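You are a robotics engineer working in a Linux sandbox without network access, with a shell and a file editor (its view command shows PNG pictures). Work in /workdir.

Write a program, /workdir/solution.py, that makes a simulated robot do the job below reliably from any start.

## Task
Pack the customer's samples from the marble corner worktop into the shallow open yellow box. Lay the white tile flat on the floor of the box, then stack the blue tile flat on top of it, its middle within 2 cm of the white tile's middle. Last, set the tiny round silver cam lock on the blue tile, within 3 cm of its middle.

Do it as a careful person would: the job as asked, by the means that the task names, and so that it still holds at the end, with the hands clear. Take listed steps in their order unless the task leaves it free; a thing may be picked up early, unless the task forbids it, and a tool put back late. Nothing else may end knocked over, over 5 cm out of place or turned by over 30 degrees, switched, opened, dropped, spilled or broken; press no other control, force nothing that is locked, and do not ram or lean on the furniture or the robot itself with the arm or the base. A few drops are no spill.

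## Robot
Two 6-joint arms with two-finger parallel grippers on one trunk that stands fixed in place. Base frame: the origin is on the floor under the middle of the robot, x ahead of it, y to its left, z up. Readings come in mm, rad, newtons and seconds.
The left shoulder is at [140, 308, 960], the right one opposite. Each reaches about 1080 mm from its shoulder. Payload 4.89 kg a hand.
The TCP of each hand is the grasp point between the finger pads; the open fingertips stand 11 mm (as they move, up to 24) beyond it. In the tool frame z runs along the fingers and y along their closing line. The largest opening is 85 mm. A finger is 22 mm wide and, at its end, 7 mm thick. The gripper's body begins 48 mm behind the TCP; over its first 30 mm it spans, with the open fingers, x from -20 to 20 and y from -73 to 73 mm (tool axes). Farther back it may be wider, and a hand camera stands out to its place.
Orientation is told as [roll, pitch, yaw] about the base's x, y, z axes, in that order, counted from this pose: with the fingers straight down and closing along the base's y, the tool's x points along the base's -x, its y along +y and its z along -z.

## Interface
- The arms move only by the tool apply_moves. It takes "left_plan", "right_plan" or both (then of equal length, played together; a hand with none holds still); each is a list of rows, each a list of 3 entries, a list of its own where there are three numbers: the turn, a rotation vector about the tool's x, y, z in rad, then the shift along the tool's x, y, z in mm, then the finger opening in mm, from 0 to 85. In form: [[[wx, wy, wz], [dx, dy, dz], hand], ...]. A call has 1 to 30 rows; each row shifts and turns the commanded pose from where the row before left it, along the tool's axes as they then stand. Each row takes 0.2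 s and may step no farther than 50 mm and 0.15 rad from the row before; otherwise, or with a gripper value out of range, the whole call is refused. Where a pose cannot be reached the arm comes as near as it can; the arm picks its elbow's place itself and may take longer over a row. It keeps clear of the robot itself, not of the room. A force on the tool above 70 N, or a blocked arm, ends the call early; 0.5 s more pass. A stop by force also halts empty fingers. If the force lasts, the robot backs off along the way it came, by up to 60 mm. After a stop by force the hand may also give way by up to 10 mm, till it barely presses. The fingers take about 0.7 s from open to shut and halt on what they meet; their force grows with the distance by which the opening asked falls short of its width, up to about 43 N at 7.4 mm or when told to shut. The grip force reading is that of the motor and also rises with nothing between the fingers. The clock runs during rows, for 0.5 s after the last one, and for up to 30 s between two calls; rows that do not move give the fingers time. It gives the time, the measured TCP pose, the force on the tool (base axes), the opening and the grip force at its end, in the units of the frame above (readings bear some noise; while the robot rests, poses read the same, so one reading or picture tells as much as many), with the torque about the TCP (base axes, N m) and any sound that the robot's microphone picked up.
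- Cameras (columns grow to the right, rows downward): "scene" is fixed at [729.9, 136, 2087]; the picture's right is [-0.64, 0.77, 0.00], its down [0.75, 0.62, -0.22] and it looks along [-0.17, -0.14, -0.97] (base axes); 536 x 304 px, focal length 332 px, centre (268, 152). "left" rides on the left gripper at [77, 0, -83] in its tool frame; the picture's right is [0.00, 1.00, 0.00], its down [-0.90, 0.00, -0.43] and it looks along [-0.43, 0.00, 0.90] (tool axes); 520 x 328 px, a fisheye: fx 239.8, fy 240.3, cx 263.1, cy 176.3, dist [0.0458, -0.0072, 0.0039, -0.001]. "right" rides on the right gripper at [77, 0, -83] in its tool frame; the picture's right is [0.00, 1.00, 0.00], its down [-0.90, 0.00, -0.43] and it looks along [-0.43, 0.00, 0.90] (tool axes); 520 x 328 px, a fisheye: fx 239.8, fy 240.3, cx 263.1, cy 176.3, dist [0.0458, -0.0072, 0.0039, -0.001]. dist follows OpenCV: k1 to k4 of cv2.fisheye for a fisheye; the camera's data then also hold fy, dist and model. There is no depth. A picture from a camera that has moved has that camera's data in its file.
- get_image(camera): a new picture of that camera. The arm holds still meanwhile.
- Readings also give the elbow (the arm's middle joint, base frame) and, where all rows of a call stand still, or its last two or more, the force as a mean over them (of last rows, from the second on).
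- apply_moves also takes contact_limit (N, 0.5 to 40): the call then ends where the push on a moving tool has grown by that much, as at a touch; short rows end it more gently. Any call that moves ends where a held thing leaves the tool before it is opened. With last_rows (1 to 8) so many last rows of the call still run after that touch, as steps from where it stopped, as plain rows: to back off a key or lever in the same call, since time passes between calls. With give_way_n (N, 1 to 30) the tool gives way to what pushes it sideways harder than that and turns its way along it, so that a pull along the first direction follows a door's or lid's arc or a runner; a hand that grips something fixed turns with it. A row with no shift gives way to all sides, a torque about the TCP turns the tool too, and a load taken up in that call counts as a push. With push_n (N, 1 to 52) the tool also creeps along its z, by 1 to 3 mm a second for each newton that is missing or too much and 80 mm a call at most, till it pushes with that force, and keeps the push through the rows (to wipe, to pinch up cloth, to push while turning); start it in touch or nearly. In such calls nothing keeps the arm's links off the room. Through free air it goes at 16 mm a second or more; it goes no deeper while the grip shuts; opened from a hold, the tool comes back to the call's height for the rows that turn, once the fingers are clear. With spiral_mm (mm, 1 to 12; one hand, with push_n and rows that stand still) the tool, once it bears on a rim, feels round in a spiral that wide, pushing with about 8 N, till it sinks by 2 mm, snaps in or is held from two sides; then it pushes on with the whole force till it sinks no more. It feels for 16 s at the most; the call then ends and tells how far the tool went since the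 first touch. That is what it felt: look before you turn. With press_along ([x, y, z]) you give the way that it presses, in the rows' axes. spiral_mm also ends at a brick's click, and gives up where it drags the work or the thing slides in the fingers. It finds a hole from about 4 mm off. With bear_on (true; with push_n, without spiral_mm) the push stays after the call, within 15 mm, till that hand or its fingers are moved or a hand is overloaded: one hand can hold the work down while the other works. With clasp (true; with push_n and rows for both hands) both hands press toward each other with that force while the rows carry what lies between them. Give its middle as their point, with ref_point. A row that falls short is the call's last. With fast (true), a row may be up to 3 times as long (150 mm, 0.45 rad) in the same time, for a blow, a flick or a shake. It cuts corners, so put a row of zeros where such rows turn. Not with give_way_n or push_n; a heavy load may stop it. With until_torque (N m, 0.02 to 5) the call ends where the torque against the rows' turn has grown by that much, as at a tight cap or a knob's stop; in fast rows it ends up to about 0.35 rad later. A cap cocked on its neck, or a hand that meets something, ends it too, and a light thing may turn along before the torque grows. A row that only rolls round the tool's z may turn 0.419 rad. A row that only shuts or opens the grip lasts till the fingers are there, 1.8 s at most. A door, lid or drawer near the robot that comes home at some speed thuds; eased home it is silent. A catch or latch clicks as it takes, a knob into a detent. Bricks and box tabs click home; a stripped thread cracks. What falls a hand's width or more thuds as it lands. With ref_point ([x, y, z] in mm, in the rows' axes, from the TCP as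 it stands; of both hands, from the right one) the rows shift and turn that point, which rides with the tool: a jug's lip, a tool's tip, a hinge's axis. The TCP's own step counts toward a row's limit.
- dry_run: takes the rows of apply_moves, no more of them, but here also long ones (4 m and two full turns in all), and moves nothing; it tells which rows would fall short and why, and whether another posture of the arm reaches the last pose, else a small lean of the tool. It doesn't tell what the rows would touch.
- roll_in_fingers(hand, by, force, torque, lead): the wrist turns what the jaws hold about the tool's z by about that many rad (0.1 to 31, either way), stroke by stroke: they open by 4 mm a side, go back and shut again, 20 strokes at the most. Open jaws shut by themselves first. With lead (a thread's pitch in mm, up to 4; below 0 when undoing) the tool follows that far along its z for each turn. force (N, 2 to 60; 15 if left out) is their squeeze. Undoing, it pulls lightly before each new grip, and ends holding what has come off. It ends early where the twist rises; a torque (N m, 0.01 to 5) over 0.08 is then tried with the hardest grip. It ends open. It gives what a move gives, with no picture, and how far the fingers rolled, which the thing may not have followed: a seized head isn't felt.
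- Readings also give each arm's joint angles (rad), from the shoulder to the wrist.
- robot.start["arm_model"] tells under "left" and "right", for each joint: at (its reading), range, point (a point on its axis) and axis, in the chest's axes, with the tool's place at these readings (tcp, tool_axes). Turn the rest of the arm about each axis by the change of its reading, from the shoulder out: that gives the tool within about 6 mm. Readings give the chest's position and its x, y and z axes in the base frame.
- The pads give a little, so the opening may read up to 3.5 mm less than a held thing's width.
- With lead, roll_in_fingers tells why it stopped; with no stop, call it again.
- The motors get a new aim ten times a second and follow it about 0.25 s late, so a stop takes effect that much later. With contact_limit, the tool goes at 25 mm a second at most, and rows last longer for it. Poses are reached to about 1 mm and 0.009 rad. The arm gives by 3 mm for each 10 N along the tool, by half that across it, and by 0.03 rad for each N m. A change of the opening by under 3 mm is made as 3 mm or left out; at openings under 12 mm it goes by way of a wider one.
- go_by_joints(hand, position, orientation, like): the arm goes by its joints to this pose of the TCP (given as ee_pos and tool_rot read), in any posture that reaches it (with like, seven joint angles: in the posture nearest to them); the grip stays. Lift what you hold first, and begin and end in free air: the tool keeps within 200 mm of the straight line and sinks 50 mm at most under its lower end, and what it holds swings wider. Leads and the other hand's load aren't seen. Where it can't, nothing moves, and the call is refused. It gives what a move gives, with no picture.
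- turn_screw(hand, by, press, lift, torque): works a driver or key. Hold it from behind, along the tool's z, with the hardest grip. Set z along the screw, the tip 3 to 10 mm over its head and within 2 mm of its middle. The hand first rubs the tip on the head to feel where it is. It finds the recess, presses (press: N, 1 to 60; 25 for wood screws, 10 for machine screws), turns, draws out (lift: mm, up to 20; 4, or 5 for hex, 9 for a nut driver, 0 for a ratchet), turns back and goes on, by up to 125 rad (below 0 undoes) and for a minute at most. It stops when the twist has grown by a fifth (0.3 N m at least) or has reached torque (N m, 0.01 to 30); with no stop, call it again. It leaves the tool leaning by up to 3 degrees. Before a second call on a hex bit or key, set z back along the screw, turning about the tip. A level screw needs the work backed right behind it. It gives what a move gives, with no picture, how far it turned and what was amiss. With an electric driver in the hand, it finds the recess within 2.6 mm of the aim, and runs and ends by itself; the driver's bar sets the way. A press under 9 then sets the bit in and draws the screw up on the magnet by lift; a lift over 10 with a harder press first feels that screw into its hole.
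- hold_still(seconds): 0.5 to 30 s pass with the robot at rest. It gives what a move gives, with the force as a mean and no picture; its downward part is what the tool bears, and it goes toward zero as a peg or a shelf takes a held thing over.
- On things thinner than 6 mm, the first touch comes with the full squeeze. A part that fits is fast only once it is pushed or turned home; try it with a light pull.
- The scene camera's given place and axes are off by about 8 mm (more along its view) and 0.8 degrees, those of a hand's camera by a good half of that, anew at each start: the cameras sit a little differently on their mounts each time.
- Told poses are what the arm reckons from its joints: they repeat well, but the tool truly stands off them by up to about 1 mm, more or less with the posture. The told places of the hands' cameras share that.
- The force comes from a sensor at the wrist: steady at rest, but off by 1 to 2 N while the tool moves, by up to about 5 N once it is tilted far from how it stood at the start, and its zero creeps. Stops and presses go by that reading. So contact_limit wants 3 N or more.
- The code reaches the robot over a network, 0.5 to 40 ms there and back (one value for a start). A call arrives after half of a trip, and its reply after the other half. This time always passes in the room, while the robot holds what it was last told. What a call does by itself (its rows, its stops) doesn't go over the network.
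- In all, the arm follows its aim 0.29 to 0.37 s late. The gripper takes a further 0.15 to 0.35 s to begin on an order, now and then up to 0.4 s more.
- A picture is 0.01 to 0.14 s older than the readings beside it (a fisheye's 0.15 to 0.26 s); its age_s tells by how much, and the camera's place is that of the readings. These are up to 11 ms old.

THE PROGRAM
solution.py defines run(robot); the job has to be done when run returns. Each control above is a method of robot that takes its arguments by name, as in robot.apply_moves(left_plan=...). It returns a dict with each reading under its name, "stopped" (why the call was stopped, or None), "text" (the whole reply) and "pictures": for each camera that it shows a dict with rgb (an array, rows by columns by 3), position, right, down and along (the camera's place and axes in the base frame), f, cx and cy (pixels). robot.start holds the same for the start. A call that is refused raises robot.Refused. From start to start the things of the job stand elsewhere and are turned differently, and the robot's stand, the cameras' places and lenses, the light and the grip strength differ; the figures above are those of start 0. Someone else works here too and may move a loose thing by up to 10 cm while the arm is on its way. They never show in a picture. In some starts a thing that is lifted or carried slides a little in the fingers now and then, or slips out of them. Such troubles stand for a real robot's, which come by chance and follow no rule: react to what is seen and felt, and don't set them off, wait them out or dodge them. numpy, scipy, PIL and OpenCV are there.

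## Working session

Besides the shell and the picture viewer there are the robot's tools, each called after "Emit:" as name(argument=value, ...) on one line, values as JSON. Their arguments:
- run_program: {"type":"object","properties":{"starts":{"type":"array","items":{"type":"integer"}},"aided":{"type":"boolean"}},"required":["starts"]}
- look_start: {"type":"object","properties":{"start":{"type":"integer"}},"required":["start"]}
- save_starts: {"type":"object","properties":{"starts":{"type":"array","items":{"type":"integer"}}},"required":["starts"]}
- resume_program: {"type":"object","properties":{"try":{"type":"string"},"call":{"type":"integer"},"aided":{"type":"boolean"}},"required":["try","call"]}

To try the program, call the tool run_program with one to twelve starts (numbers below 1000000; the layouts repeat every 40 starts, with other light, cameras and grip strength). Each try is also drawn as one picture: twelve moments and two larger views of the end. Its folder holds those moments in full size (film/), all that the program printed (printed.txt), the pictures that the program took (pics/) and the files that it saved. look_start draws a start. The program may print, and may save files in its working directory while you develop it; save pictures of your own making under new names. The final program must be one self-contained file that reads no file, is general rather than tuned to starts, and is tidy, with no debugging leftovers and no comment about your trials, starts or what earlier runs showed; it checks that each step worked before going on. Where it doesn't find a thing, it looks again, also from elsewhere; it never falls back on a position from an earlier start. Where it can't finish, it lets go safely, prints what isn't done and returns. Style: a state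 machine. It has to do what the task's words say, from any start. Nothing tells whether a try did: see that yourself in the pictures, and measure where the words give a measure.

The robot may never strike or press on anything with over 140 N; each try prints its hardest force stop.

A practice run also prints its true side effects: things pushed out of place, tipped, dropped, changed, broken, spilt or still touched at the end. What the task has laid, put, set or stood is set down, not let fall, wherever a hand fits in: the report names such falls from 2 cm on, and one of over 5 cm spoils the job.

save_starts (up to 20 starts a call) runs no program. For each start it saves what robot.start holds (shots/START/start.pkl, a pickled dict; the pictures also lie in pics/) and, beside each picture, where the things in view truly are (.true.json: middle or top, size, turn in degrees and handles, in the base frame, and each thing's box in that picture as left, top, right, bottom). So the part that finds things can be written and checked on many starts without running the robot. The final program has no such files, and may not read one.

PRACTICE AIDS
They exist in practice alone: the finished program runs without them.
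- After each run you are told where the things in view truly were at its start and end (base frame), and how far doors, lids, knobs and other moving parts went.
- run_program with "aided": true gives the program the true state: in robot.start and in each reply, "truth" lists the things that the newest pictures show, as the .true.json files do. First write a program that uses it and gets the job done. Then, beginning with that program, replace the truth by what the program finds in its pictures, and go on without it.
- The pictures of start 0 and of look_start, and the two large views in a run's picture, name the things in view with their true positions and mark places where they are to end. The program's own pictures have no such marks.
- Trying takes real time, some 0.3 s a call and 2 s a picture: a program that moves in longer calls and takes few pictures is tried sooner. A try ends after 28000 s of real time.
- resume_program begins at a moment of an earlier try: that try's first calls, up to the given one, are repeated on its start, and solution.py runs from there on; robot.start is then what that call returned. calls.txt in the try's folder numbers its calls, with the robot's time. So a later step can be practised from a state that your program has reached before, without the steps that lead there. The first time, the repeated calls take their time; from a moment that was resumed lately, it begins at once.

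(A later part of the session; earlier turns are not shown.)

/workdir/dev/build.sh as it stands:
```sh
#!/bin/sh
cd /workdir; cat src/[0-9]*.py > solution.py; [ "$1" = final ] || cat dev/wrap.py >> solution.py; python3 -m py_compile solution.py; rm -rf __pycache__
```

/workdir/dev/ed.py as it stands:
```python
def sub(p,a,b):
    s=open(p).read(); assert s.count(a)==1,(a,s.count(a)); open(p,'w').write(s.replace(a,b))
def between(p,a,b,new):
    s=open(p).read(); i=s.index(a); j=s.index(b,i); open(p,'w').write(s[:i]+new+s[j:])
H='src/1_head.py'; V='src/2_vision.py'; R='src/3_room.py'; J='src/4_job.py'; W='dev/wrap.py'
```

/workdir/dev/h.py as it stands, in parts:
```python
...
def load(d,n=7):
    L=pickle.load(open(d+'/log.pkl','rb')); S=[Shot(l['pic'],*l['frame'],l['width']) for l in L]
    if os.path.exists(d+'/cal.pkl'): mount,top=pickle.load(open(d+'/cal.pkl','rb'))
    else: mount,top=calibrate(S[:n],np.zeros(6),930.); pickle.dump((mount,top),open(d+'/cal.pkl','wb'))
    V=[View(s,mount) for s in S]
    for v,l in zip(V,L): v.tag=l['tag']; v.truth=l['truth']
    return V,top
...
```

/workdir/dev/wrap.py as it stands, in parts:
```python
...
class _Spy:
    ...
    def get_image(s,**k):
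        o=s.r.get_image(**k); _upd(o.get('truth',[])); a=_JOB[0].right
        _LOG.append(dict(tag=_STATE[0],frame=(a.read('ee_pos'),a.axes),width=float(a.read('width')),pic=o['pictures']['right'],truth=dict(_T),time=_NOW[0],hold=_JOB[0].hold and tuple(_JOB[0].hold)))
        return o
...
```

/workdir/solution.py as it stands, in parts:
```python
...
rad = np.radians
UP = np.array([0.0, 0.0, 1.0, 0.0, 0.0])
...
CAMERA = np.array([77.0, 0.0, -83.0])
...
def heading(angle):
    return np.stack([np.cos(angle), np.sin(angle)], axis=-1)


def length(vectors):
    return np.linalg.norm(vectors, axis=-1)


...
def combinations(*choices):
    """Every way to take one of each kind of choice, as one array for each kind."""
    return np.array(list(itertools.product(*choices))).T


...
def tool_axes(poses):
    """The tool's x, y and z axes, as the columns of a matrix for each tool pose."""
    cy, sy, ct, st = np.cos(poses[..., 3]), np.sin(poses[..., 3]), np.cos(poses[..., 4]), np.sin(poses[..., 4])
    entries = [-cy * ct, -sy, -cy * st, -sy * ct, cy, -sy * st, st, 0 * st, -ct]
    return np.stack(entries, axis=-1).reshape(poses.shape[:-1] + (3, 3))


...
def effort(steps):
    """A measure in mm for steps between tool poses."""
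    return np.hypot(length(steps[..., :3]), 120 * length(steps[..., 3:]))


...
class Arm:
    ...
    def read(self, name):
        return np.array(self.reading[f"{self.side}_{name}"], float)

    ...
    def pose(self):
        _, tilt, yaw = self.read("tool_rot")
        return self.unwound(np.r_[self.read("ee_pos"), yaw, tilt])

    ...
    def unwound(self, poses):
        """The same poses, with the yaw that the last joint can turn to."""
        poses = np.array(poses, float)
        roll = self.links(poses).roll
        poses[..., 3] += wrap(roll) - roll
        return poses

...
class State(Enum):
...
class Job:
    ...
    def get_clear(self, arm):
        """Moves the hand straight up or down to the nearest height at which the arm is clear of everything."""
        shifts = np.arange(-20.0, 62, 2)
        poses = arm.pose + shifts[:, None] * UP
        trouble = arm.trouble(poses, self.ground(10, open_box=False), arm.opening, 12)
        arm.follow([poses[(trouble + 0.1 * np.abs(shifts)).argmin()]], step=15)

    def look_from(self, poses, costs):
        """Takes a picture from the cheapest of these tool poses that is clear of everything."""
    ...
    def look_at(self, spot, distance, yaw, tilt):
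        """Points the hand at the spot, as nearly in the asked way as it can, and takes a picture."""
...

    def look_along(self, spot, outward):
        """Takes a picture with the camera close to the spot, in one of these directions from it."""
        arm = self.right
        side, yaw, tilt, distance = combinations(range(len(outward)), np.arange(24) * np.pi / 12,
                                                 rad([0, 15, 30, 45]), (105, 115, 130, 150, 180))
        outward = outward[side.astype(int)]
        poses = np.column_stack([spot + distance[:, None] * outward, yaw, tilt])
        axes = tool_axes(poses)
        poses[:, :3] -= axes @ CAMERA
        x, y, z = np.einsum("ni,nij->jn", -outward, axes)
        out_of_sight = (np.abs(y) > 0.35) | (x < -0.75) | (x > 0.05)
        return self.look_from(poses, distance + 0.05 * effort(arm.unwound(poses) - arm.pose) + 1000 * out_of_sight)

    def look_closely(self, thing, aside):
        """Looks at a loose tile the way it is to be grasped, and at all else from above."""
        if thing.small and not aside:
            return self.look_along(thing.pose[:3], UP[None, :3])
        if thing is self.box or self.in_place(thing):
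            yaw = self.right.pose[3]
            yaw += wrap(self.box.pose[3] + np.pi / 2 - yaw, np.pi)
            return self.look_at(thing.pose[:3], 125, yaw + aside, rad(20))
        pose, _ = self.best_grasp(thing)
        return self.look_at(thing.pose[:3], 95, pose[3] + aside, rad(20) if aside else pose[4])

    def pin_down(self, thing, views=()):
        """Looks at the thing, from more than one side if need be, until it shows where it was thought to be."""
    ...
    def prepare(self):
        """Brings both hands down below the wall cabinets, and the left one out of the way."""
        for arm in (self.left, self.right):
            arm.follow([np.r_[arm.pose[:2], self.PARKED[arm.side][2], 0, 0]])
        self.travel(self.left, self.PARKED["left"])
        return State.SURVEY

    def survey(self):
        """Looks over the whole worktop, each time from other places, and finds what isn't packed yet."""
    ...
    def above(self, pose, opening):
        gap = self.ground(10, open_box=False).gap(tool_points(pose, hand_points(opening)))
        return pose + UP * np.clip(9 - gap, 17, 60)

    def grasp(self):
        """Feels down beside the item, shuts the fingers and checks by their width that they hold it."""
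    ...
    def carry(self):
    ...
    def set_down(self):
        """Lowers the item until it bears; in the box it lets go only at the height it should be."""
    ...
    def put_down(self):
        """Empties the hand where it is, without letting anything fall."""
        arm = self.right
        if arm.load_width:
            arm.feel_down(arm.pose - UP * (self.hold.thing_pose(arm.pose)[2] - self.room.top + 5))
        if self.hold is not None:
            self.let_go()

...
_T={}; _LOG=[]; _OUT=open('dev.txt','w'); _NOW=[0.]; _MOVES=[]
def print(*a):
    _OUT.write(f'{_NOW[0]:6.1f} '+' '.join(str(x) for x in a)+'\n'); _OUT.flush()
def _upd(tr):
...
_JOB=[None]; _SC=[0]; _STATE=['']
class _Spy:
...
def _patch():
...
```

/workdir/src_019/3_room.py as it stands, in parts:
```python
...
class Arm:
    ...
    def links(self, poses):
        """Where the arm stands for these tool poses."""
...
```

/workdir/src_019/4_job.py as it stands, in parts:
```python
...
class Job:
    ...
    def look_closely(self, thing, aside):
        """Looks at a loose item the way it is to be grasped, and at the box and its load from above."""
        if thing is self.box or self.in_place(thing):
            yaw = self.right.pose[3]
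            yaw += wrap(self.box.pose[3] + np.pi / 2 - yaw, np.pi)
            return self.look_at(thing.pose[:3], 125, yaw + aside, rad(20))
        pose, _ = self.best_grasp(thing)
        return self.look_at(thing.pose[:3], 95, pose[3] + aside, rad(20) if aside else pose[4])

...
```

View /workdir/dev/o.png

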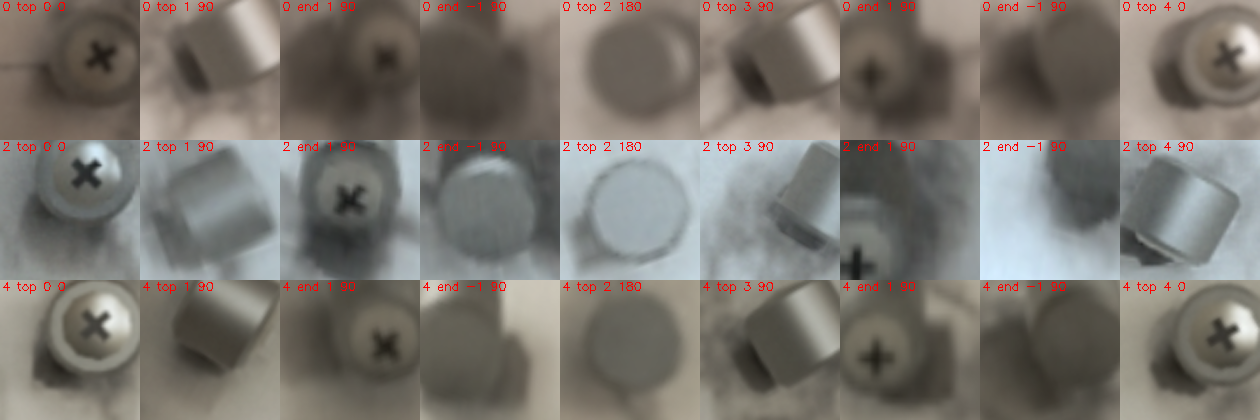

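```bash
cd /workdir; grep -h "find cam" runs/01[1-9]_*/dev.txt | grep -v n10 | awk '{$1="";print}' | sed 's/tilt.*true//' | cut -c14-100 | paste - - | head -40
cat > /tmp/e.py <<'E'
exec(open('dev/ed.py').read())
sub(J,'''        """Looks at a loose tile the way it is to be grasped, and at all else from above."""
        if thing.small and not aside:
            return self.look_along(thing.pose[:3], UP[None, :3])
''','''        """Looks at a loose item the way it is to be grasped, and at the box and its load from above."""
''')
sub(J,'''        return self.look_at(thing.pose[:3], 95, pose[3] + aside, rad(20) if aside else pose[4])
''','''        return self.look_at(thing.pose[:3], 95, pose[3] + aside, 0 if thing.small else rad(20) if aside else pose[4])
''')
between(J,'''    def look_along(''','''    def look_closely(''','''    def look_along(self, spot, outward):
        """Takes a picture with the camera close to the spot, in this direction from it."""
        yaw, tilt, distance = combinations(np.arange(24) * np.pi / 12, rad([0, 15, 30, 45]), (105, 115, 130, 150, 180))
        poses = self.right.unwound(np.column_stack([spot + distance[:, None] * outward, yaw, tilt]))
        axes = tool_axes(poses)
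        poses[:, :3] -= axes @ CAMERA
        down, aside, _ = (outward @ axes).T
        out_of_sight = (np.abs(aside) > 0.35) | (np.abs(down - 0.35) > 0.4)
        return self.look_from(poses, distance + 0.05 * effort(poses - self.right.pose) + 1000 * out_of_sight)

''')
E
python3 /tmp/e.py
cat > dev/probe_turn.py <<'E'

def run(robot):
    _patch(); spy=_Spy(robot); job=_JOB[0]=Job(spy); _upd(robot.start.get('truth',[]))
    lock=job.lock; head=UP[:3].copy(); rng=np.random.default_rng(int(abs(robot.start['right_ee_pos'][0]*10)))
    def note(): _LOG[-1]['head']=head.copy(); _LOG[-1]['pose']=lock.pose.copy()
    try:
        job.prepare(); job.survey(); job.item=lock
        for k in range(4):
            _STATE[0]=f'pin {k}'
            ok=job.pin_down(lock); print('pin',ok,_T['lock'], 'head',head)
            _STATE[0]=f'top {k}'; job.look_along(lock.pose[:3]+[0,0,7],UP[:3]); note()
            a0=rng.uniform(0,6.28)
            for q in range(4 if k else 1):
                _STATE[0]=f'obl {k}'
                job.look_along(lock.pose[:3]+[0,0,7],np.r_[heading(a0+q*np.pi/2)*.72,.69]); note()
            if abs(head[2])<.7:
                h=np.r_[head[:2]/length(head[:2]),0]; lock.pose[3]=np.arctan2(h[1],h[0])
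                lock.head=h*(1 if k>=3 else -1)
            else: lock.head=-UP[:3]
            job.into_box=False
            try:
                st=job.grasp()
                if st is not State.CARRY: continue
                ht=head@job.right.axes
                job.carry(); 
                ax=job.right.axes; job.set_down(); head=ax@ht; head=np.r_[0,0,np.sign(head[2])] if abs(head[2])>.7 else head
            except Slipped:
                print('The lock slipped'); job.put_down(); job.get_clear(job.right); lock.head=UP[:3]; break
        _STATE[0]='pin 5'; job.pin_down(lock); _STATE[0]='top 5'; job.look_along(lock.pose[:3]+[0,0,7],UP[:3]); note()
    except Exception: print(traceback.format_exc()); builtins.print('CRASH',traceback.format_exc()[-600:])
    finally:
        pickle.dump(_LOG,open('log.pkl','wb')); pickle.dump((job.mount,job.room.top),open('cal.pkl','wb'))
E
dev/build.sh; cat dev/probe_turn.py >> solution.py
```

```text
k v8 n9 0.69 [ 787.5 -470.8 930.4] err [ 3. -1.2 0.4] 0.0  0	k v15 n1 0.64 [ 788.4 -471. 930.4] err [ 2.4 -1.9 0.4] 0.0  0
k v18 n1 0.86 [ 590.9 -303. 945.2] err [ 1.8 -1. -4.8] 0.0  0	k v19 n1 0.87 [ 594.9 -302.9 946.2] err [-0.3 -4.4 -3.8] 0.0  0
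k v21 n1 0.76 [ 755.7 -378.6 930.4] err [ 1.6 -1.9 0.4] 0.0  0	k v22 n1 0.71 [ 755.5 -378.2 930.4] err [ 2.1 -1.9 0.4] 0.0  0
k v25 n1 0.87 [ 591.3 -301.8 945.3] err [ 2. -1.2 -4.7] 0.0  0	k v26 n1 0.87 [ 595. -301.8 946.2] err [-0.8 -3.7 -3.8] 0.0  0
k v28 n1 0.75 [ 756.5 -377.9 930.4] err [ 1.7 -2.6 0.4] 0.0  0	k v29 n1 0.77 [ 756.5 -377.8 930.4] err [ 1.8 -2.7 0.4] 0.0  0
k v32 n1 0.88 [ 591.6 -302.1 945.3] err [ 1.6 -1.1 -4.7] 0.0  0	k v33 n1 0.87 [ 595.7 -302. 946.1] err [-1.3 -4. -3.9] 0.0  0
k v35 n1 0.76 [ 757.1 -379. 930.4] err [ 1.4 -1.5 0.4] 0.0  0	k v36 n1 0.72 [ 756.7 -378.8 930.4] err [ 1.8 -1.4 0.4] 0.0  0
k v39 n1 0.77 [ 590.7 -302.4 944.7] err [ 1.3 -0.9 -5.3] 0.0  0	k v40 n1 0.87 [ 595.2 -301.8 945.7] err [-1.5 -4.5 -4.3] 0.0  0
k v42 n1 0.75 [ 756.7 -378.2 930.4] err [ 2.1 -1.8 0.4] 0.0  0	k v43 n1 0.76 [ 756.6 -378.3 930.4] err [ 2.2 -1.6 0.4] 0.0  0
k v46 n1 0.85 [ 591.3 -303.1 945.2] err [ 1.8 -0.9 -4.8] 0.0  0	k v47 n1 0.87 [ 595.7 -302.8 946. ] err [-1.2 -4.1 -4. ] 0.0  0
k v49 n1 0.74 [ 757.2 -379.3 930.4] err [ 1.8 -2. 0.4] 0.0  0	k v50 n1 0.73 [ 757.3 -378.6 930.4] err [ 2.2 -2.6 0.4] 0.0  0
k v53 n1 0.77 [ 590.7 -302.9 945.3] err [ 1.7 -1.3 -4.7] 0.0  0	k v54 n1 0.87 [ 594.4 -304. 946. ] err [-1.7 -3.1 -4. ] 0.0  0
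k v56 n1 0.76 [ 758.7 -377.2 930.4] err [ 2.1 -1.9 0.4] 0.0  0	k v57 n1 0.71 [ 758.9 -377. 930.4] err [ 2.1 -2.1 0.4] 0.0  0
k v60 n1 0.89 [ 591.7 -302.5 950.4] err [ 1.2 -0.9 0.4] 0.0  0	k v8 n9 0.63 [ 667.9 -296.3 931.6] err [ 0.3 -0. 1.6] 0.0  0
k v15 n1 0.72 [ 668.1 -296.4 931.6] err [0.4 0.2 1.6] 0.0  0	k v17 n1 0.88 [ 509.7 -400.4 951.6] err [0.4 0.7 1.6] 0.0  0
k v8 n9 0.71 [ 640.2 -465.8 932.5] err [-1.1 -0.9 2.5] 0.0  0	k v24 n1 0.78 [ 640.2 -466.2 932.5] err [-1.5 -0.8 2.5] 0.0  0
k v26 n1 0.89 [ 449.8 -220.8 952.5] err [-0.9 -0.5 2.5] 0.0  0	k v8 n9 0.67 [ 683.5 -461.4 932.7] err [ 2.3 -0.6 2.7] 0.0  0
k v17 n1 0.68 [ 684. -459.6 932.7] err [1. 0.7 2.7] 0.0  0	k v19 n1 0.89 [ 532.5 -310.9 952.7] err [2.3 0.6 2.7] 0.0  0
k v8 n9 0.71 [ 676.7 -430. 931.1] err [ 1. -0.4 1.1] 0.0  0	k v42 n1 0.53 [ 677.1 -430. 931.1] err [ 0.8 -0.7 1.1] 0.0  0
k v43 n1 0.86 [ 636.8 -493. 931.1] err [ 2.2 -0.6 1.1] 0.0  0	k v44 n2 0.91 [ 636.9 -493.1 931.1] err [ 2.1 -0.6 1.1] 0.0  0
k v46 n1 0.89 [ 477.2 -206.8 951.1] err [ 1.1 -1. 1.1] 0.0  0	k v8 n9 0.46 [ 697.7 -243.3 930.9] err [-0.5 0.9 0.9] 0.0  0
k v17 n1 0.37 [ 702.1 -248.7 930.9] err [6. 3.5 0.9] 0.0  0	k v18 n2 0.46 [ 703.2 -248.6 930.9] err [6.2 4.6 0.9] 0.0  0
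k v20 n1 0.88 [ 643.7 -340.3 950.9] err [0.5 0.6 0.9] 0.0  0	k v8 n9 0.59 [ 510.3 -441.5 931.7] err [-1.6 0.7 1.7] 0.0  0
k v18 n1 0.73 [ 511. -440.6 931.7] err [-1.5 1.8 1.7] 0.0  0	k v20 n1 0.85 [ 649.8 -372.9 951.7] err [0. 2.3 1.7] 0.0  0
k v8 n9 0.60 [ 765.7 -422.4 931.5] err [2.2 0.7 1.5] 0.0  0	k v8 n9 0.72 [ 640.2 -465.9 931.5] err [-1.2 -0.9 1.5] 0.0  0
k v15 n1 0.78 [ 641.2 -465.8 931.5] err [-1.4 -1.9 1.5] 0.0  0	k v17 n1 0.87 [ 451.6 -219.7 951.5] err [-0.4 -2.6 1.5] 0.0  0
k v8 n9 0.59 [ 752.4 -264.4 931.4] err [1.4 0.7 1.4] 0.0  0	k v16 n1 0.40 [ 759.1 -265.7 931.4] err [-2.8 6. 1.4] 0.0  0
k v17 n2 0.43 [ 758.5 -266.1 931.4] err [-2.1 6. 1.4] 0.0  0	k v19 n1 0.87 [ 616.3 -277.2 951.4] err [ 1.1 -1.3 1.4] 0.0  0
k v8 n9 0.49 [ 586.9 -349.4 930.8] err [3.7 2.5 0.8] 0.0  0	k v17 n1 0.53 [ 586.5 -343.7 930.8] err [-1.4 -0. 0.8] 0.0  0
k v19 n1 0.46 [ 561.2 -343.7 930.8] err [2.9 2.5 0.8] 0.0  0	k v20 n1 0.45 [ 560.9 -344. 930.8] err [3.3 2.4 0.8] 0.0  0
k v22 n1 0.34 [ 559.8 -339.3 930.8] err [-0.9 0.4 0.8] 0.0  0	k v23 n2 0.47 [ 561.6 -345. 930.8] err [3.6 4.4 0.8] 0.0  0
k v24 n1 0.45 [ 559.6 -338.9 930.8] err [-1.2 0.2 0.8] 0.0  0	k v26 n1 0.45 [ 559.9 -339.2 930.8] err [-1.1 0.5 0.8] 0.0  0
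k v27 n1 0.39 [ 559.6 -344. 930.8] err [3.4 2.1 0.8] 0.0  0	k v28 n2 0.46 [ 561.4 -345.3 930.8] err [4. 4.3 0.8] 0.0  0
k v30 n1 0.40 [ 558.4 -338.3 930.8] err [-1.7 -0.3 0.8] 0.0  0	k v31 n2 0.45 [ 560.7 -345.6 930.8] err [4.1 4.6 0.8] 0.0  0
k v32 n1 0.44 [ 559. -339.2 930.8] err [-1.1 0.6 0.8] 0.0  0	k v34 n1 0.47 [ 559.8 -338.4 930.8] err [-1.8 0. 0.8] 0.0  0
k v35 n1 0.37 [ 560.5 -339.3 930.8] err [-1.3 1.1 0.8] 0.0  0	k v36 n2 0.48 [ 561.7 -344.7 930.8] err [3.2 4.4 0.8] 0.0  0
k v38 n1 0.48 [ 558.9 -337.6 930.8] err [-2.6 -0.1 0.8] 0.0  0	k v39 n1 0.35 [ 559.6 -339.5 930.8] err [-1.1 1.2 0.8] 0.0  0
k v40 n2 0.43 [ 562.5 -344.9 930.8] err [2.7 6.1 0.8] 0.0  0	k v42 n1 0.40 [ 554.7 -344. 930.8] err [3.8 1.4 0.8] 0.0  0
k v43 n1 0.46 [ 556.2 -339.2 930.8] err [-1.2 0.8 0.8] 0.0  0	k v45 n1 0.41 [ 559.7 -338.8 930.8] err [-1.4 0.1 0.8] 0.0  0
k v46 n1 0.42 [ 559.6 -339.1 930.8] err [-1. 0.2 0.8] 0.0  0	k v48 n1 0.44 [ 560.2 -338.3 930.8] err [-2. 0.4 0.8] 0.0  0
```

Emit:
run_program(starts=[2,5,8,9,11,13,54,47], aided=true)

```text
start 2: the program ran to its end; ended at 244 s after 145 calls; force stops 0; side effects: none; picture: runs/023_start2/film.png
truly, at the start (base frame, mm): wall tile middle [930.0, 65.0, 934.0], turned 130.0 degrees; kit tray top [665.0, -436.0, 934.0], turned 137.0 degrees; wall tile middle [1001.0, -116.0, 934.0], turned -90.0 degrees; cam lock middle [865.0, -260.0, 936.0], turned 135.0 degrees; kit tray middle [665.0, -436.0, 947.0], turned 137.0 degrees
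truly, at the end (base frame, mm): wall tile middle [930.0, 65.0, 934.0], turned 130.0 degrees; kit tray top [665.0, -436.0, 934.0], turned 137.0 degrees; wall tile middle [1001.0, -116.0, 934.0], turned -90.0 degrees; cam lock middle [679.0, -200.0, 936.0], turned 150.0 degrees; left base top drawer middle [647.0, -344.0, 787.0], slid to 0.0 (shut 0.0, open 380.0); kit tray middle [665.0, -436.0, 947.0], turned 137.0 degrees
truly, parts that move: left base top drawer slides from 0 (shut) to 380 (open) mm: 0 at the start, 0 to 0 on the way, 0 at the end

start 5: the program ran to its end; ended at 223 s after 133 calls; force stops 0; side effects: cam tipped; picture: runs/023_start5/film.png
truly, at the start (base frame, mm): wall tile middle [1025.0, 45.0, 934.0], turned 62.0 degrees; kit tray top [529.0, -309.0, 934.0], turned 57.0 degrees; wall tile middle [750.0, -206.0, 934.0], turned -90.0 degrees; cam lock middle [683.0, -459.0, 936.0], turned -153.0 degrees; kit tray middle [529.0, -309.0, 947.0], turned 57.0 degrees; left base top drawer middle [498.0, -343.0, 787.0], slid to 0.0 (shut 0.0, open 380.0); hinge plate middle [695.0, -448.0, 1412.0], turned -176.0 degrees
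truly, at the end (base frame, mm): wall tile middle [1025.0, 45.0, 934.0], turned 62.0 degrees; kit tray top [529.0, -309.0, 934.0], turned 57.0 degrees; wall tile middle [802.0, -138.0, 934.0], turned -91.0 degrees; cam lock middle [640.0, -480.0, 937.0], turned -90.0 degrees; kit tray middle [529.0, -309.0, 947.0], turned 57.0 degrees; left base top drawer middle [498.0, -343.0, 787.0], slid to 0.0 (shut 0.0, open 380.0); faucet carton middle [993.0, -390.0, 1005.0], turned 171.0 degrees
truly, parts that move: left base top drawer slides from 0 (shut) to 380 (open) mm: 0 at the start, 0 to 0 on the way, 0 at the end
CRASH elf,path,**k); e=self.pose-self.unwound(path[-1])
  File "solution.py", line 597, in follow
    return any(self.send(rows[first:first + 30], **guard) for first in range(0, len(rows), 30))
  File "solution.py", line 597, in <genexpr>
    return any(self.send(rows[first:first + 30], **guard) for first in range(0, len(rows), 30))
               ~~~~~~~~~^^^^^^^^^^^^^^^^^^^^^^^^^^^^^^^^^
  File "solution.py", line 578, in send
    raise Blocked(stopped)
<run_path>.Blocked: stopped in row 6 (right hand): the arm was blocked (forearm on something outside); the commanded pose is now the measured one

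start 8: the program ran to its end; ended at 134 s after 86 calls; force stops 0; side effects: cam tipped; picture: runs/023_start8/film.png
truly, at the start (base frame, mm): wall tile middle [947.0, 44.0, 934.0], turned -105.0 degrees; kit tray top [698.0, -280.0, 934.0], turned 147.0 degrees; wall tile middle [849.0, -77.0, 934.0], turned -90.0 degrees; cam lock middle [667.0, -456.0, 936.0], turned -10.0 degrees; kit tray middle [698.0, -280.0, 947.0], turned 147.0 degrees; hinge plate middle [745.0, -448.0, 1412.0], turned -176.0 degrees
truly, at the end (base frame, mm): wall tile middle [947.0, 44.0, 934.0], turned -105.0 degrees; kit tray top [698.0, -280.0, 934.0], turned 147.0 degrees; wall tile middle [849.0, -77.0, 934.0], turned -90.0 degrees; cam lock middle [622.0, -459.0, 937.0], turned 0.0 degrees; kit tray middle [698.0, -280.0, 947.0], turned 147.0 degrees; left base top drawer middle [548.0, -343.0, 787.0], slid to 0.0 (shut 0.0, open 380.0); faucet carton middle [1081.0, -390.0, 1005.0], turned 171.0 degrees
truly, parts that move: left base top drawer slides from 0 (shut) to 380 (open) mm: 0 at the start, 0 to 0 on the way, 0 at the end

start 9: the program ran to its end; ended at 268 s after 171 calls; force stops 0; side effects: none; picture: runs/023_start9/film.png
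truly, at the start (base frame, mm): wall tile middle [839.0, 84.0, 934.0], turned -20.0 degrees; kit tray top [742.0, -361.0, 934.0], turned -27.0 degrees; wall tile middle [839.0, -159.0, 934.0], turned -90.0 degrees; cam lock middle [772.0, -219.0, 936.0], turned -38.0 degrees; kit tray middle [742.0, -361.0, 947.0], turned -27.0 degrees
truly, at the end (base frame, mm): wall tile middle [839.0, 84.0, 934.0], turned -20.0 degrees; kit tray top [742.0, -361.0, 934.0], turned -27.0 degrees; wall tile middle [839.0, -159.0, 934.0], turned -90.0 degrees; cam lock middle [540.0, -238.0, 936.0], turned -134.0 degrees; left base top drawer middle [597.0, -344.0, 787.0], slid to 0.0 (shut 0.0, open 380.0); kit tray middle [742.0, -361.0, 947.0], turned -27.0 degrees
truly, parts that move: left base top drawer slides from 0 (shut) to 380 (open) mm: 0 at the start, 0 to 0 on the way, 0 at the end

start 11: the program ran to its end; ended at 240 s after 151 calls; force stops 0; side effects: none; picture: runs/023_start11/film.png
truly, at the start (base frame, mm): wall tile middle [940.0, 76.0, 934.0], turned -96.0 degrees; kit tray top [691.0, -342.0, 934.0], turned -166.0 degrees; wall tile middle [786.0, -154.0, 934.0], turned -90.0 degrees; cam lock middle [599.0, -183.0, 936.0], turned 33.0 degrees; kit tray middle [691.0, -342.0, 947.0], turned -166.0 degrees
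truly, at the end (base frame, mm): wall tile middle [940.0, 76.0, 934.0], turned -96.0 degrees; kit tray top [691.0, -342.0, 934.0], turned -166.0 degrees; wall tile middle [786.0, -154.0, 934.0], turned -90.0 degrees; cam lock middle [582.0, -560.0, 936.0], turned 29.0 degrees; kit tray middle [691.0, -342.0, 947.0], turned -166.0 degrees; left base top drawer middle [597.0, -344.0, 787.0], slid to 0.0 (shut 0.0, open 380.0); faucet carton middle [1042.0, -349.0, 1005.0], turned 171.0 degrees
truly, parts that move: left base top drawer slides from 0 (shut) to 380 (open) mm: 0 at the start, 0 to 0 on the way, 0 at the end

start 13: the program ran to its end; ended at 259 s after 147 calls; force stops 0; side effects: cam tipped; picture: runs/023_start13/film.png
truly, at the start (base frame, mm): wall tile middle [844.0, 52.0, 934.0], turned 171.0 degrees; kit tray top [639.0, -343.0, 934.0], turned 179.0 degrees; wall tile middle [785.0, -161.0, 934.0], turned -90.0 degrees; cam lock middle [697.0, -244.0, 936.0], turned -163.0 degrees; kit tray middle [639.0, -343.0, 947.0], turned 179.0 degrees; left base top drawer middle [598.0, -343.0, 787.0], slid to 0.0 (shut 0.0, open 380.0)
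truly, at the end (base frame, mm): wall tile middle [844.0, 52.0, 934.0], turned 171.0 degrees; kit tray top [639.0, -343.0, 934.0], turned 179.0 degrees; wall tile middle [785.0, -161.0, 934.0], turned -90.0 degrees; cam lock middle [795.0, -537.0, 937.0], turned -2.0 degrees; faucet carton middle [1042.0, -351.0, 1005.0], turned 171.0 degrees; kit tray middle [639.0, -343.0, 947.0], turned 179.0 degrees; left base top drawer middle [598.0, -343.0, 787.0], slid to 0.0 (shut 0.0, open 380.0)
truly, parts that move: left base top drawer slides from 0 (shut) to 380 (open) mm: 0 at the start, 0 to 0 on the way, 0 at the end

start 54: the program ran to its end; ended at 220 s after 144 calls; force stops 0; side effects: cam tipped; picture: runs/023_start54/film.png
truly, at the start (base frame, mm): wall tile middle [833.0, 43.0, 934.0], turned 159.0 degrees; kit tray top [561.0, -418.0, 934.0], turned 127.0 degrees; wall tile middle [862.0, -118.0, 934.0], turned -90.0 degrees; cam lock middle [800.0, -209.0, 936.0], turned -105.0 degrees; kit tray middle [561.0, -418.0, 947.0], turned 127.0 degrees; left base top drawer middle [598.0, -343.0, 787.0], slid to 0.0 (shut 0.0, open 380.0)
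truly, at the end (base frame, mm): wall tile middle [833.0, 43.0, 934.0], turned 159.0 degrees; kit tray top [561.0, -418.0, 934.0], turned 127.0 degrees; wall tile middle [862.0, -118.0, 934.0], turned -90.0 degrees; cam lock middle [622.0, -199.0, 937.0], turned -89.0 degrees; left base top drawer middle [598.0, -343.0, 787.0], slid to 0.0 (shut 0.0, open 380.0); kit tray middle [561.0, -418.0, 947.0], turned 127.0 degrees
truly, parts that move: left base top drawer slides from 0 (shut) to 380 (open) mm: 0 at the start, 0 to 0 on the way, 0 at the end

start 47: the program ran to its end; ended at 234 s after 145 calls; force stops 0; side effects: none; picture: runs/023_start47/film.png
truly, at the start (base frame, mm): wall tile middle [752.0, 53.0, 934.0], turned 67.0 degrees; kit tray top [477.0, -210.0, 934.0], turned 132.0 degrees; wall tile middle [755.0, -292.0, 934.0], turned -90.0 degrees; cam lock middle [677.0, -431.0, 936.0], turned 37.0 degrees; kit tray middle [477.0, -210.0, 947.0], turned 132.0 degrees; left base top drawer middle [498.0, -343.0, 787.0], slid to 0.0 (shut 0.0, open 380.0)
truly, at the end (base frame, mm): wall tile middle [752.0, 53.0, 934.0], turned 67.0 degrees; kit tray top [477.0, -210.0, 934.0], turned 132.0 degrees; wall tile middle [840.0, -292.0, 934.0], turned -90.0 degrees; cam lock middle [590.0, -440.0, 936.0], turned 44.0 degrees; left base top drawer middle [498.0, -343.0, 787.0], slid to 0.0 (shut 0.0, open 380.0); kit tray middle [477.0, -210.0, 947.0], turned 132.0 degrees
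truly, parts that move: left base top drawer slides from 0 (shut) to 380 (open) mm: 0 at the start, 0 to 0 on the way, 0 at the end
```

```bash
cd /workdir; for s in 5 8 13 54; do echo == $s; grep -v -E 'SURVEY|PREPARE|CARRY|SET_DOWN|GRASP|truth lock|File|\^|~|return|Trace|^$|^    ' runs/023_start$s/dev.txt | sed "s/'name.*'centre'//; s/'size': [^]]*]//; s/'foot_top_z.*}//; s/tilt \[0. 0.\]//; s/  */ /g" | tail -n +5| cut -c1-150; done; grep -h -E "truth (blue|white)" runs/023_start{5,47}/dev.txt; cat runs/023_start*/dev.txt | grep -E 'SHORT|STOP'
```

```text
== 5
 37.9 find cam lock v9 n10 0.68 [ 683.9 -461. 931.5] err [ 2.2 -0.1 1.5] 0.0 true 0
 55.8 find cam lock v10 n1 0.68 [ 684.2 -460.5 931.5] err [1.9 0.4 1.5] 0.0 true 0
 55.8 pin True {: [683.0, -459.0, 936.0], , 'yaw': -153.0, 'tilt': 0, head [0. 0. 1.]
 73.6 feel True F 1.1 2.5 above end; pose [ 673.3 -461. 954.8] [ -0.1 -11.8]
 82.8 feel True F -0.2 7.4 above end; pose [ 674.7 -460. 954.3] [-0.4 60.2]
 89.3 find cam lock v13 n1 0.44 [ 663.3 -468.4 931.5] err [ 1.3 -6.4 0.5] 0.0 true 90
 89.3 pin True {: [662.0, -462.0, 937.0], , 'yaw': -90.0, 'tilt': 90, head [1. 0. 0.3]
 122.2 feel True F 1.3 2.8 above end; pose [ 652.5 -468.5 955.1] [ 0.4 -11.8]
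 131.6 feel True F 0.0 6.1 above end; pose [ 655. -480.5 953.8] [-0.2 60.2]
 138.1 find cam lock v19 n1 0.56 [ 641.5 -482.8 931.5] err [-0.9 -3. 1.5] 0.0 true 180
 138.1 pin True {: [640.0, -480.0, 936.0], , 'yaw': -45.0, 'tilt': 180, head [ 0. 0. -1.]
 172.0 feel True F 0.9 2.8 above end; pose [ 630.3 -482.2 955.1] [ 0.1 -11.9]
 181.3 feel True F -0.6 6.4 above end; pose [ 654.9 -480. 954.1] [ 0. 59.8]
 188.3 find cam lock v25 n1 0.44 [ 646. -486.8 931.5] err [ 6. -6.8 0.5] 0.0 true 90
 188.3 pin True {: [640.0, -480.0, 937.0], , 'yaw': -90.0, 'tilt': 90, head [-1. -0. -0.3]
 222.8 STOP row 6 (right hand): the arm was blocked (forearm on [632.1, -487.3, 966.3] [ 0.2 60.2 -179.9] w 36.4 was None F [0.1, 1.0, 1.3]
<run_path>.Blocked: stopped in row 6 (right hand): the arm was blocked (forearm on something outside); the commanded pose is now the measured one
== 8
 54.7 find cam lock v10 n1 0.72 [ 667.8 -455.1 931.2] err [ 1. -0.7 1.2] 0.0 true 0
 54.7 pin True {: [667.0, -456.0, 936.0], , 'yaw': -10.0, 'tilt': 0, head [0. 0. 1.]
 72.7 feel True F 0.5 2.5 above end; pose [ 656.5 -454.9 954.6] [ 0. -11.8]
 82.0 feel True F -1.9 5.9 above end; pose [ 653.8 -460.5 953.3] [ 0.2 60. ]
 88.1 find cam lock v13 n1 0.56 [ 641.8 -459.4 931.2] err [-0.6 1.8 0.2] 0.0 true 90
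 88.1 pin True {: [640.0, -460.0, 937.0], , 'yaw': -179.0, 'tilt': 90, head [1. 0. 0.3]
 121.0 feel True F 1.1 2.6 above end; pose [ 630.6 -459.6 954.7] [ 0.3 -12.1]
 127.3 STOP row 7 (right hand): the held thing left the tool; t [633.0, -459.7, 977.8] [ 0.1 21.3 0.2] w 0.0 was 14.0 F [0.5, -0.2, -0.4]
 127.3 The lock slipped
 131.5 find cam lock v19 n1 0.48 [ 623.1 -459.6 931.2] err [-0.6 -1.1 0.2] 0.0 true 90
== 13
 50.7 find cam lock v10 n1 0.49 [ 702. -248.1 931.7] err [5.4 3.5 1.7] 0.0 true 0
 50.7 pin True {: [697.0, -244.0, 936.0], , 'yaw': -163.0, 'tilt': 0, head [0. 0. 1.]
 64.8 feel True F 1.2 1.8 above end; pose [ 702. -233.4 950.8] [90. 60.2]
 74.9 feel True F 1.3 5.8 above end; pose [ 860.1 -429.5 955.9] [ 89.7 -11.7]
 80.5 find cam lock v13 n1 0.57 [ 867.3 -427.5 931.7] err [6.7 5.1 0.7] 0.0 true 90
 80.5 pin True {: [862.0, -421.0, 937.0], , 'yaw': -178.0, 'tilt': 90, head [-0. -1. 0.3]
 110.6 SHORT right [ 859.3 -437.8 935. 2.1 0. ] [ 0.1 0.6 5.4 -0. 0. ]
 120.8 SHORT right [ 867.3 -416.6 974.8 -1.6 -0.2] [-0.3 -0.6 -5.5 0. -0. ]
 124.1 feel True F 0.5 1.9 above end; pose [ 867.7 -416.8 954.4] [-90.3 -12.1]
 134.3 feel True F 3.2 3.5 above end; pose [ 847.4 -427.3 951.4] [-149.7 59.9]
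 144.4 find cam lock v19 n1 0.74 [ 860. -421.2 931.7] err [-0.3 1.5 1.7] 0.0 true 180
 144.4 pin True {: [859.0, -420.0, 936.0], , 'yaw': 118.0, 'tilt': 180, head [ 0. 0. -1.]
 193.1 feel True F 0.7 2.1 above end; pose [ 848.7 -420.9 954.6] [ 0.2 -12.1]
 203.6 feel True F 1.2 6.9 above end; pose [ 787.6 -526.7 955.1] [59.7 60.2]
 210.8 find cam lock v25 n1 0.76 [ 791.2 -547.6 931.7] err [4.1 5.7 0.7] 0.0 true 90
 210.8 pin True {: [787.0, -542.0, 937.0], , 'yaw': 163.0, 'tilt': 90, head [-0.5 -0.8 -0.3]
 243.9 feel True F 1.2 2.0 above end; pose [ 790.7 -546.9 952.7] [-29.8 -0.1]
 250.5 feel True F 1.4 5.3 above end; pose [ 800.5 -540. 954.4] [-30.2 0.2]
 255.9 find cam lock v31 n1 0.72 [ 795.9 -536.2 931.7] err [ 0.8 -0.9 0.7] 0.0 true 90
== 54
 55.2 find cam lock v10 n1 0.87 [ 800.6 -207.8 930.9] err [0.3 1.3 0.9] 0.0 true 0
 55.2 pin True {: [800.0, -209.0, 936.0], , 'yaw': -105.0, 'tilt': 0, head [0. 0. 1.]
 66.2 feel True F 0.5 3.3 above end; pose [ 789.8 -207.8 955. ] [ 0.2 -12. ]
 68.2 The fingers didn't get hold of the cam lock.
 73.8 find cam lock v13 n1 0.57 [ 730.8 -168.7 930.9] err [ 4.8 -2.3 0.9] 0.0 true 0
 76.4 find cam lock v14 n2 0.44 [ 730.2 -168.7 930.9] err [ 4.2 -2.4 0.9] 0.0 true 0
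 76.4 pin True {: [727.0, -165.0, 936.0], , 'yaw': -109.0, 'tilt': 0, head [0. 0. 1.]
 109.8 feel True F 1.3 3.4 above end; pose [ 719.1 -168.5 955.1] [ -0. -12.1]
 118.9 feel True F 4.5 5.6 above end; pose [ 654.9 -199.8 952.9] [-0.2 59.9]
 125.1 find cam lock v20 n1 0.42 [ 642.5 -200.8 930.9] err [ 1.5 1.3 -0.1] 0.0 true 90
 125.1 pin True {: [641.0, -202.0, 937.0], , 'yaw': -92.0, 'tilt': 90, head [ 1. -0. 0.3]
 155.4 feel True F 0.6 3.1 above end; pose [ 631.7 -201.1 954.8] [ -0.4 -11.7]
 164.5 feel True F 4.0 5.6 above end; pose [ 634.5 -200.3 953. ] [-0.5 60. ]
 170.4 find cam lock v26 n1 0.71 [ 621.7 -199.3 930.9] err [1.7 0.6 0.9] 0.0 true 180
 170.4 pin True {: [620.0, -200.0, 936.0], , 'yaw': -88.0, 'tilt': 180, head [ 0. 0. -1.]
 202.4 feel True F 0.1 3.2 above end; pose [ 610.5 -199.3 954.9] [ 0. -11.8]
 211.2 feel True F 3.9 6.9 above end; pose [ 635.8 -199.5 954.3] [ 0.2 60. ]
 217.1 find cam lock v32 n1 0.62 [ 623.1 -198.4 930.9] err [ 1.1 0.6 -0.1] 0.0 true 90
  11.5    truth blue [750.0, -206.0, 934.0] -> [802.0, -138.0, 934.0] -91.0 tilt 0
  55.4    truth blue [755.0, -292.0, 934.0] -> [840.0, -292.0, 934.0] -90.0 tilt 0
 110.6    SHORT right [ 859.3 -437.8  935.     2.1    0. ] [ 0.1  0.6  5.4 -0.   0. ]
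 120.8    SHORT right [ 867.3 -416.6  974.8   -1.6   -0.2] [-0.3 -0.6 -5.5  0.  -0. ]
 222.8    STOP row 6 (right hand): the arm was blocked (forearm on [632.1, -487.3, 966.3] [   0.2   60.2 -179.9] w 36.4 was None F [0.1, 1.0, 1.3]
 127.3    STOP row 7 (right hand): the held thing left the tool; t [633.0, -459.7, 977.8] [ 0.1 21.3  0.2] w 0.0 was 14.0 F [0.5, -0.2, -0.4]
```

```bash
cd /workdir; tail -n 32 runs/023_start5/dev.txt | head -8; tail -n 4 runs/023_start5/calls.txt | cut -c1-300; cat > /tmp/a.py <<'E'
exec(open('dev/h.py').read())
class Rb: start=pickle.load(open('shots/0/start.pkl','rb'))
a=Arm(Rb,'right'); print(a.upper_arm,a.forearm,a.offset,a.link,a.hand,a.base)
for p in [(632.1,-487.3,966.3,rad(-179.9),rad(60.2)),(632,-487,953,rad(-179.9),rad(60))]:
    p=a.unwound(np.array(p)); print(a.links(p))
E
python3 /tmp/a.py
```

```text
 163.5 GRASP CAM aside
 172.0    feel True F 0.9 2.8 above end; pose [ 630.3 -482.2  955.1] [  0.1 -11.9]
 174.4 CARRY CAM aside
 179.4 SET_DOWN CAM aside
 181.3    feel True F -0.6 6.4 above end; pose [ 654.9 -480.   954.1] [ 0.  59.8]
 188.3    find cam lock v25 n1 0.44 [ 646.  -486.8  931.5] err [ 6.  -6.8  0.5] 0.0 tilt [0. 0.] true 90
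 188.3 pin True {'name': 'cam lock', 'centre': [640.0, -480.0, 937.0], 'size': [14.0, 14.0, 12.0], 'yaw': -90.0, 'tilt': 90, 'foot_top_z': [927.0, 947.0]} head [-1.  -0.  -0.3]
 215.7 GRASP CAM aside
130 215.7 s get_image
131 219.1 s apply_moves
132 220.0 s apply_moves
133 222.8 s apply_moves
424.9891919359991 392.0099976977925 133.96836000000002 100.02412 242.04968 [  59.9 -420.1  960.1]
Links(azimuth=np.float64(-0.5566211230814627), spare_reach=np.float64(526.4995469689691), roll=np.float64(-2.8405784809753905), elbow=array([ 172.42, -490.12, 1363.9 ]), forearm_end=array([ 303.75, -571.84, 1003.7 ]), wrist=array([ 422.06, -487.67, 1086.59]))
Links(azimuth=np.float64(-0.5553833696292244), spare_reach=np.float64(528.0988360769977), roll=np.float64(-2.8396387658177193), elbow=array([ 186.45, -498.63, 1358.14]), forearm_end=array([ 303.94, -571.54,  991.32]), wrist=array([ 422.38, -487.37, 1074.02]))
```

View /workdir/runs/023_start5/film.png

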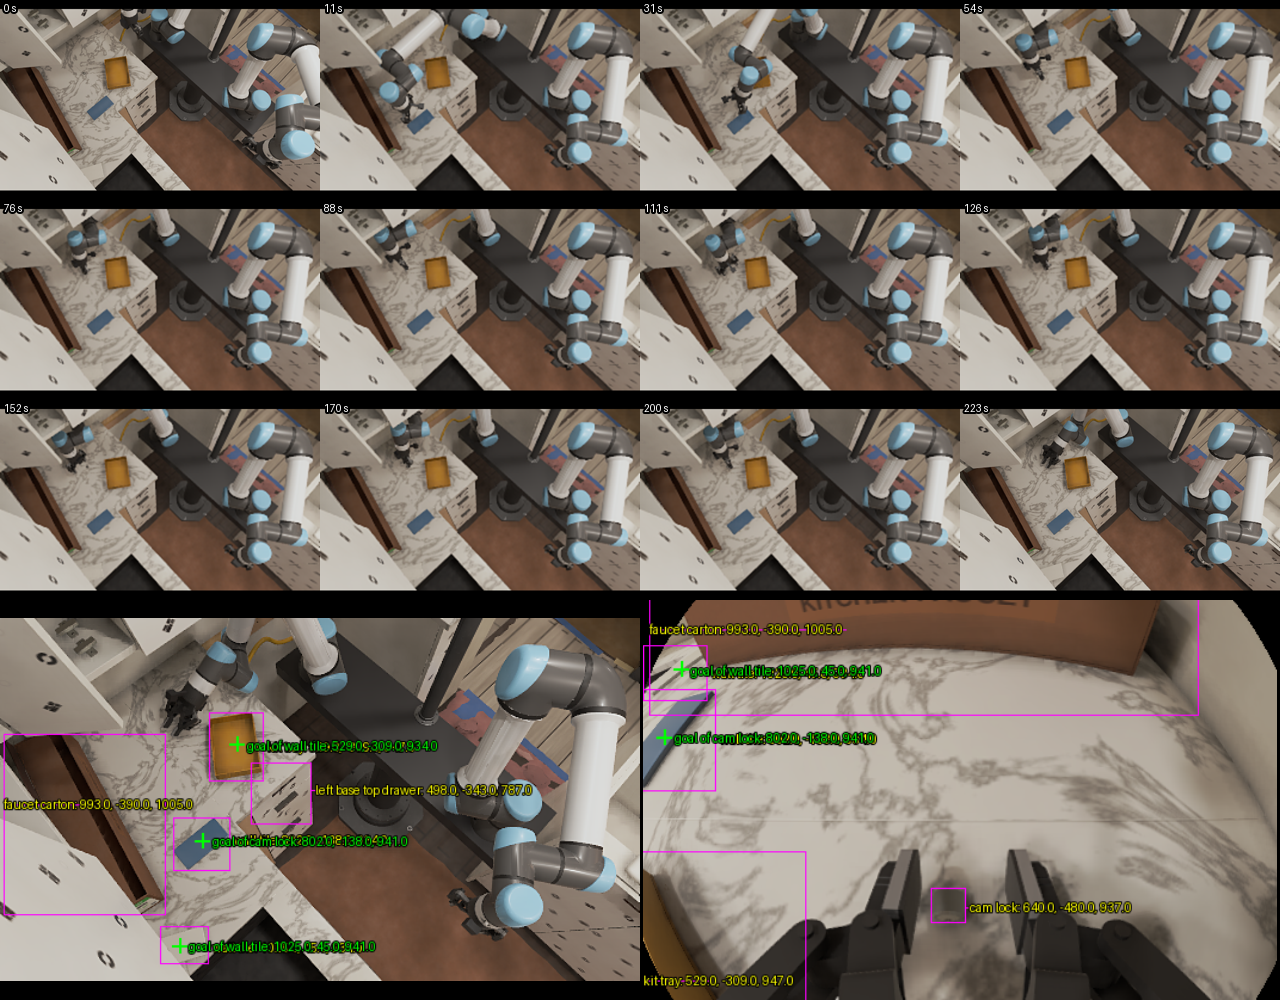

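```bash
cd /workdir; ls runs/023_start5/film | tail -3; python3 - <<'E'
import cv2,numpy as np,pickle,glob
ims=[]
for s in (0,5,7,3):
    st=pickle.load(open(f'shots/{s}/start.pkl','rb')); p=st['pictures']['scene']
    im=cv2.resize(p['rgb'],None,fx=3,fy=3,interpolation=cv2.INTER_CUBIC)
    for P in [(304,-572,1004),(304,-572,930),(304,-572,600),(304,-572,0)]:
        r=np.array(P)-p['position']; u=3*(p['cx']+p['f']*r@p['right']/(r@p['along'])); v=3*(p['cy']+p['f']*r@p['down']/(r@p['along']))
        cv2.circle(im,(int(u),int(v)),4,(255,0,0),-1)
    ims.append(im[:400,350:1000])
cv2.imwrite('dev/o.png',np.vstack([np.hstack(ims[:2]),np.hstack(ims[2:])])[...,::-1])
E
```

```text
09_170s.png
10_200s.png
11_223s.png
```

View /workdir/dev/o.png

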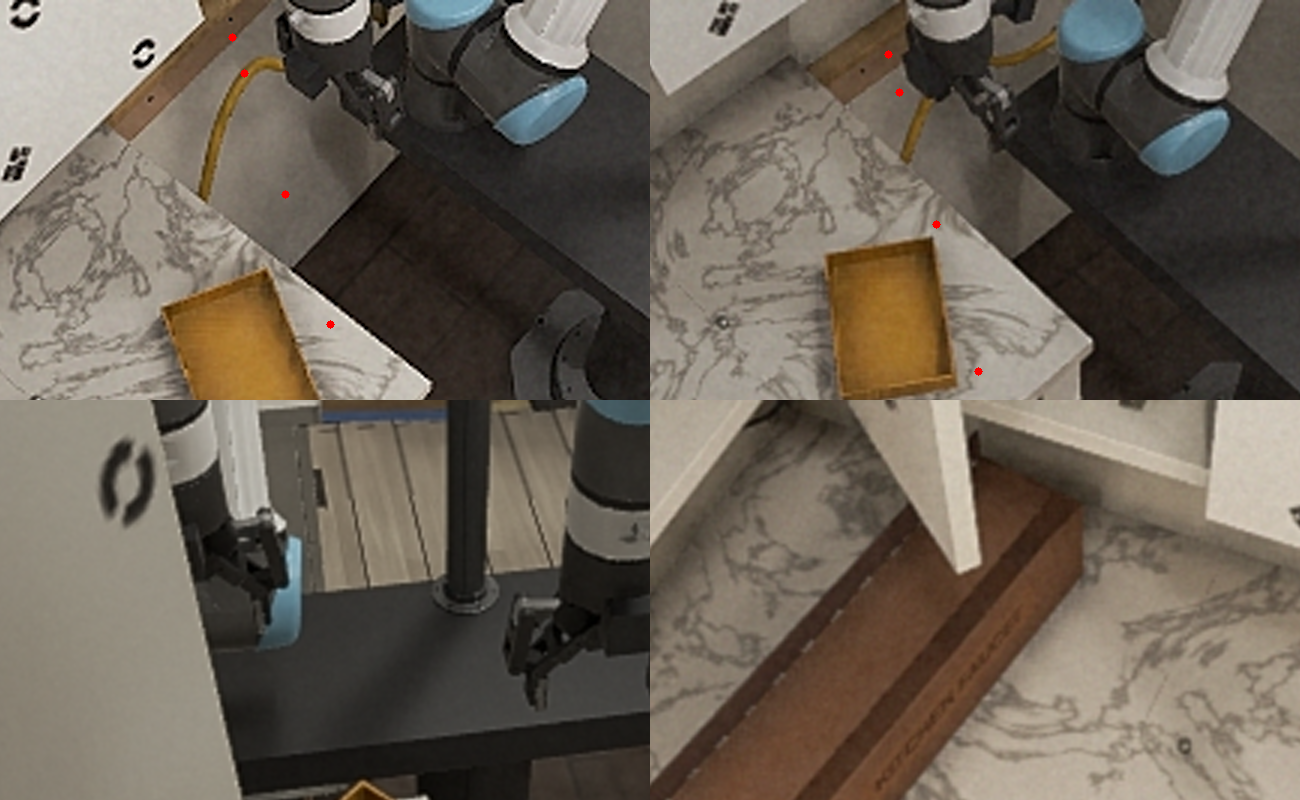

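```bash
cd /workdir; cp solution.py /tmp/sol_probe.py; cat > solution.py <<'E'
import numpy as np, cv2
def run(robot):
    s=robot.start
    for k in ('right_ee_pos','right_tool_rot','right_joint angles','right_elbow','stopped'): print(k,s.get(k))
    p=robot.get_image(camera='scene')['pictures']['scene']
    cv2.imwrite('probe_scene.png',cv2.resize(p['rgb'],None,fx=3,fy=3,interpolation=cv2.INTER_CUBIC)[:500,300:1100,::-1])
E
```

```text
(no output)
```

Emit:
resume_program(try="runs/023_start5", call=133, aided=true)

```text
start 5: the program ran to its end; ended at 223 s after 1 calls; force stops 0; side effects: cam tipped; picture: runs/024_start5/film.png
truly, at the start (base frame, mm): wall tile middle [1025.0, 45.0, 934.0], turned 62.0 degrees; kit tray top [529.0, -309.0, 934.0], turned 57.0 degrees; wall tile middle [750.0, -206.0, 934.0], turned -90.0 degrees; cam lock middle [683.0, -459.0, 936.0], turned -153.0 degrees; kit tray middle [529.0, -309.0, 947.0], turned 57.0 degrees; left base top drawer middle [498.0, -343.0, 787.0], slid to 0.0 (shut 0.0, open 380.0); hinge plate middle [695.0, -448.0, 1412.0], turned -176.0 degrees
truly, at the end (base frame, mm): wall tile middle [1025.0, 45.0, 934.0], turned 62.0 degrees; kit tray top [529.0, -309.0, 934.0], turned 57.0 degrees; wall tile middle [802.0, -138.0, 934.0], turned -91.0 degrees; cam lock middle [640.0, -480.0, 937.0], turned -90.0 degrees; kit tray middle [529.0, -309.0, 947.0], turned 57.0 degrees; left base top drawer middle [498.0, -343.0, 787.0], slid to 0.0 (shut 0.0, open 380.0); faucet carton middle [993.0, -390.0, 1005.0], turned 171.0 degrees
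truly, parts that move: left base top drawer slides from 0 (shut) to 380 (open) mm: 0 at the start, 0 to 0 on the way, 0 at the end
right_ee_pos [631.9, -487.3, 966.5]
right_tool_rot [0.004, 1.051, -3.14]
right_joint angles [-0.555, 0.316, 0.0, 2.419, 3.714, 1.1, 2.843]
right_elbow [175.8, -484.1, 1364.0]
stopped stopped in row 6 (right hand): the arm was blocked (forearm on something outside); the commanded pose is now the measured one
```

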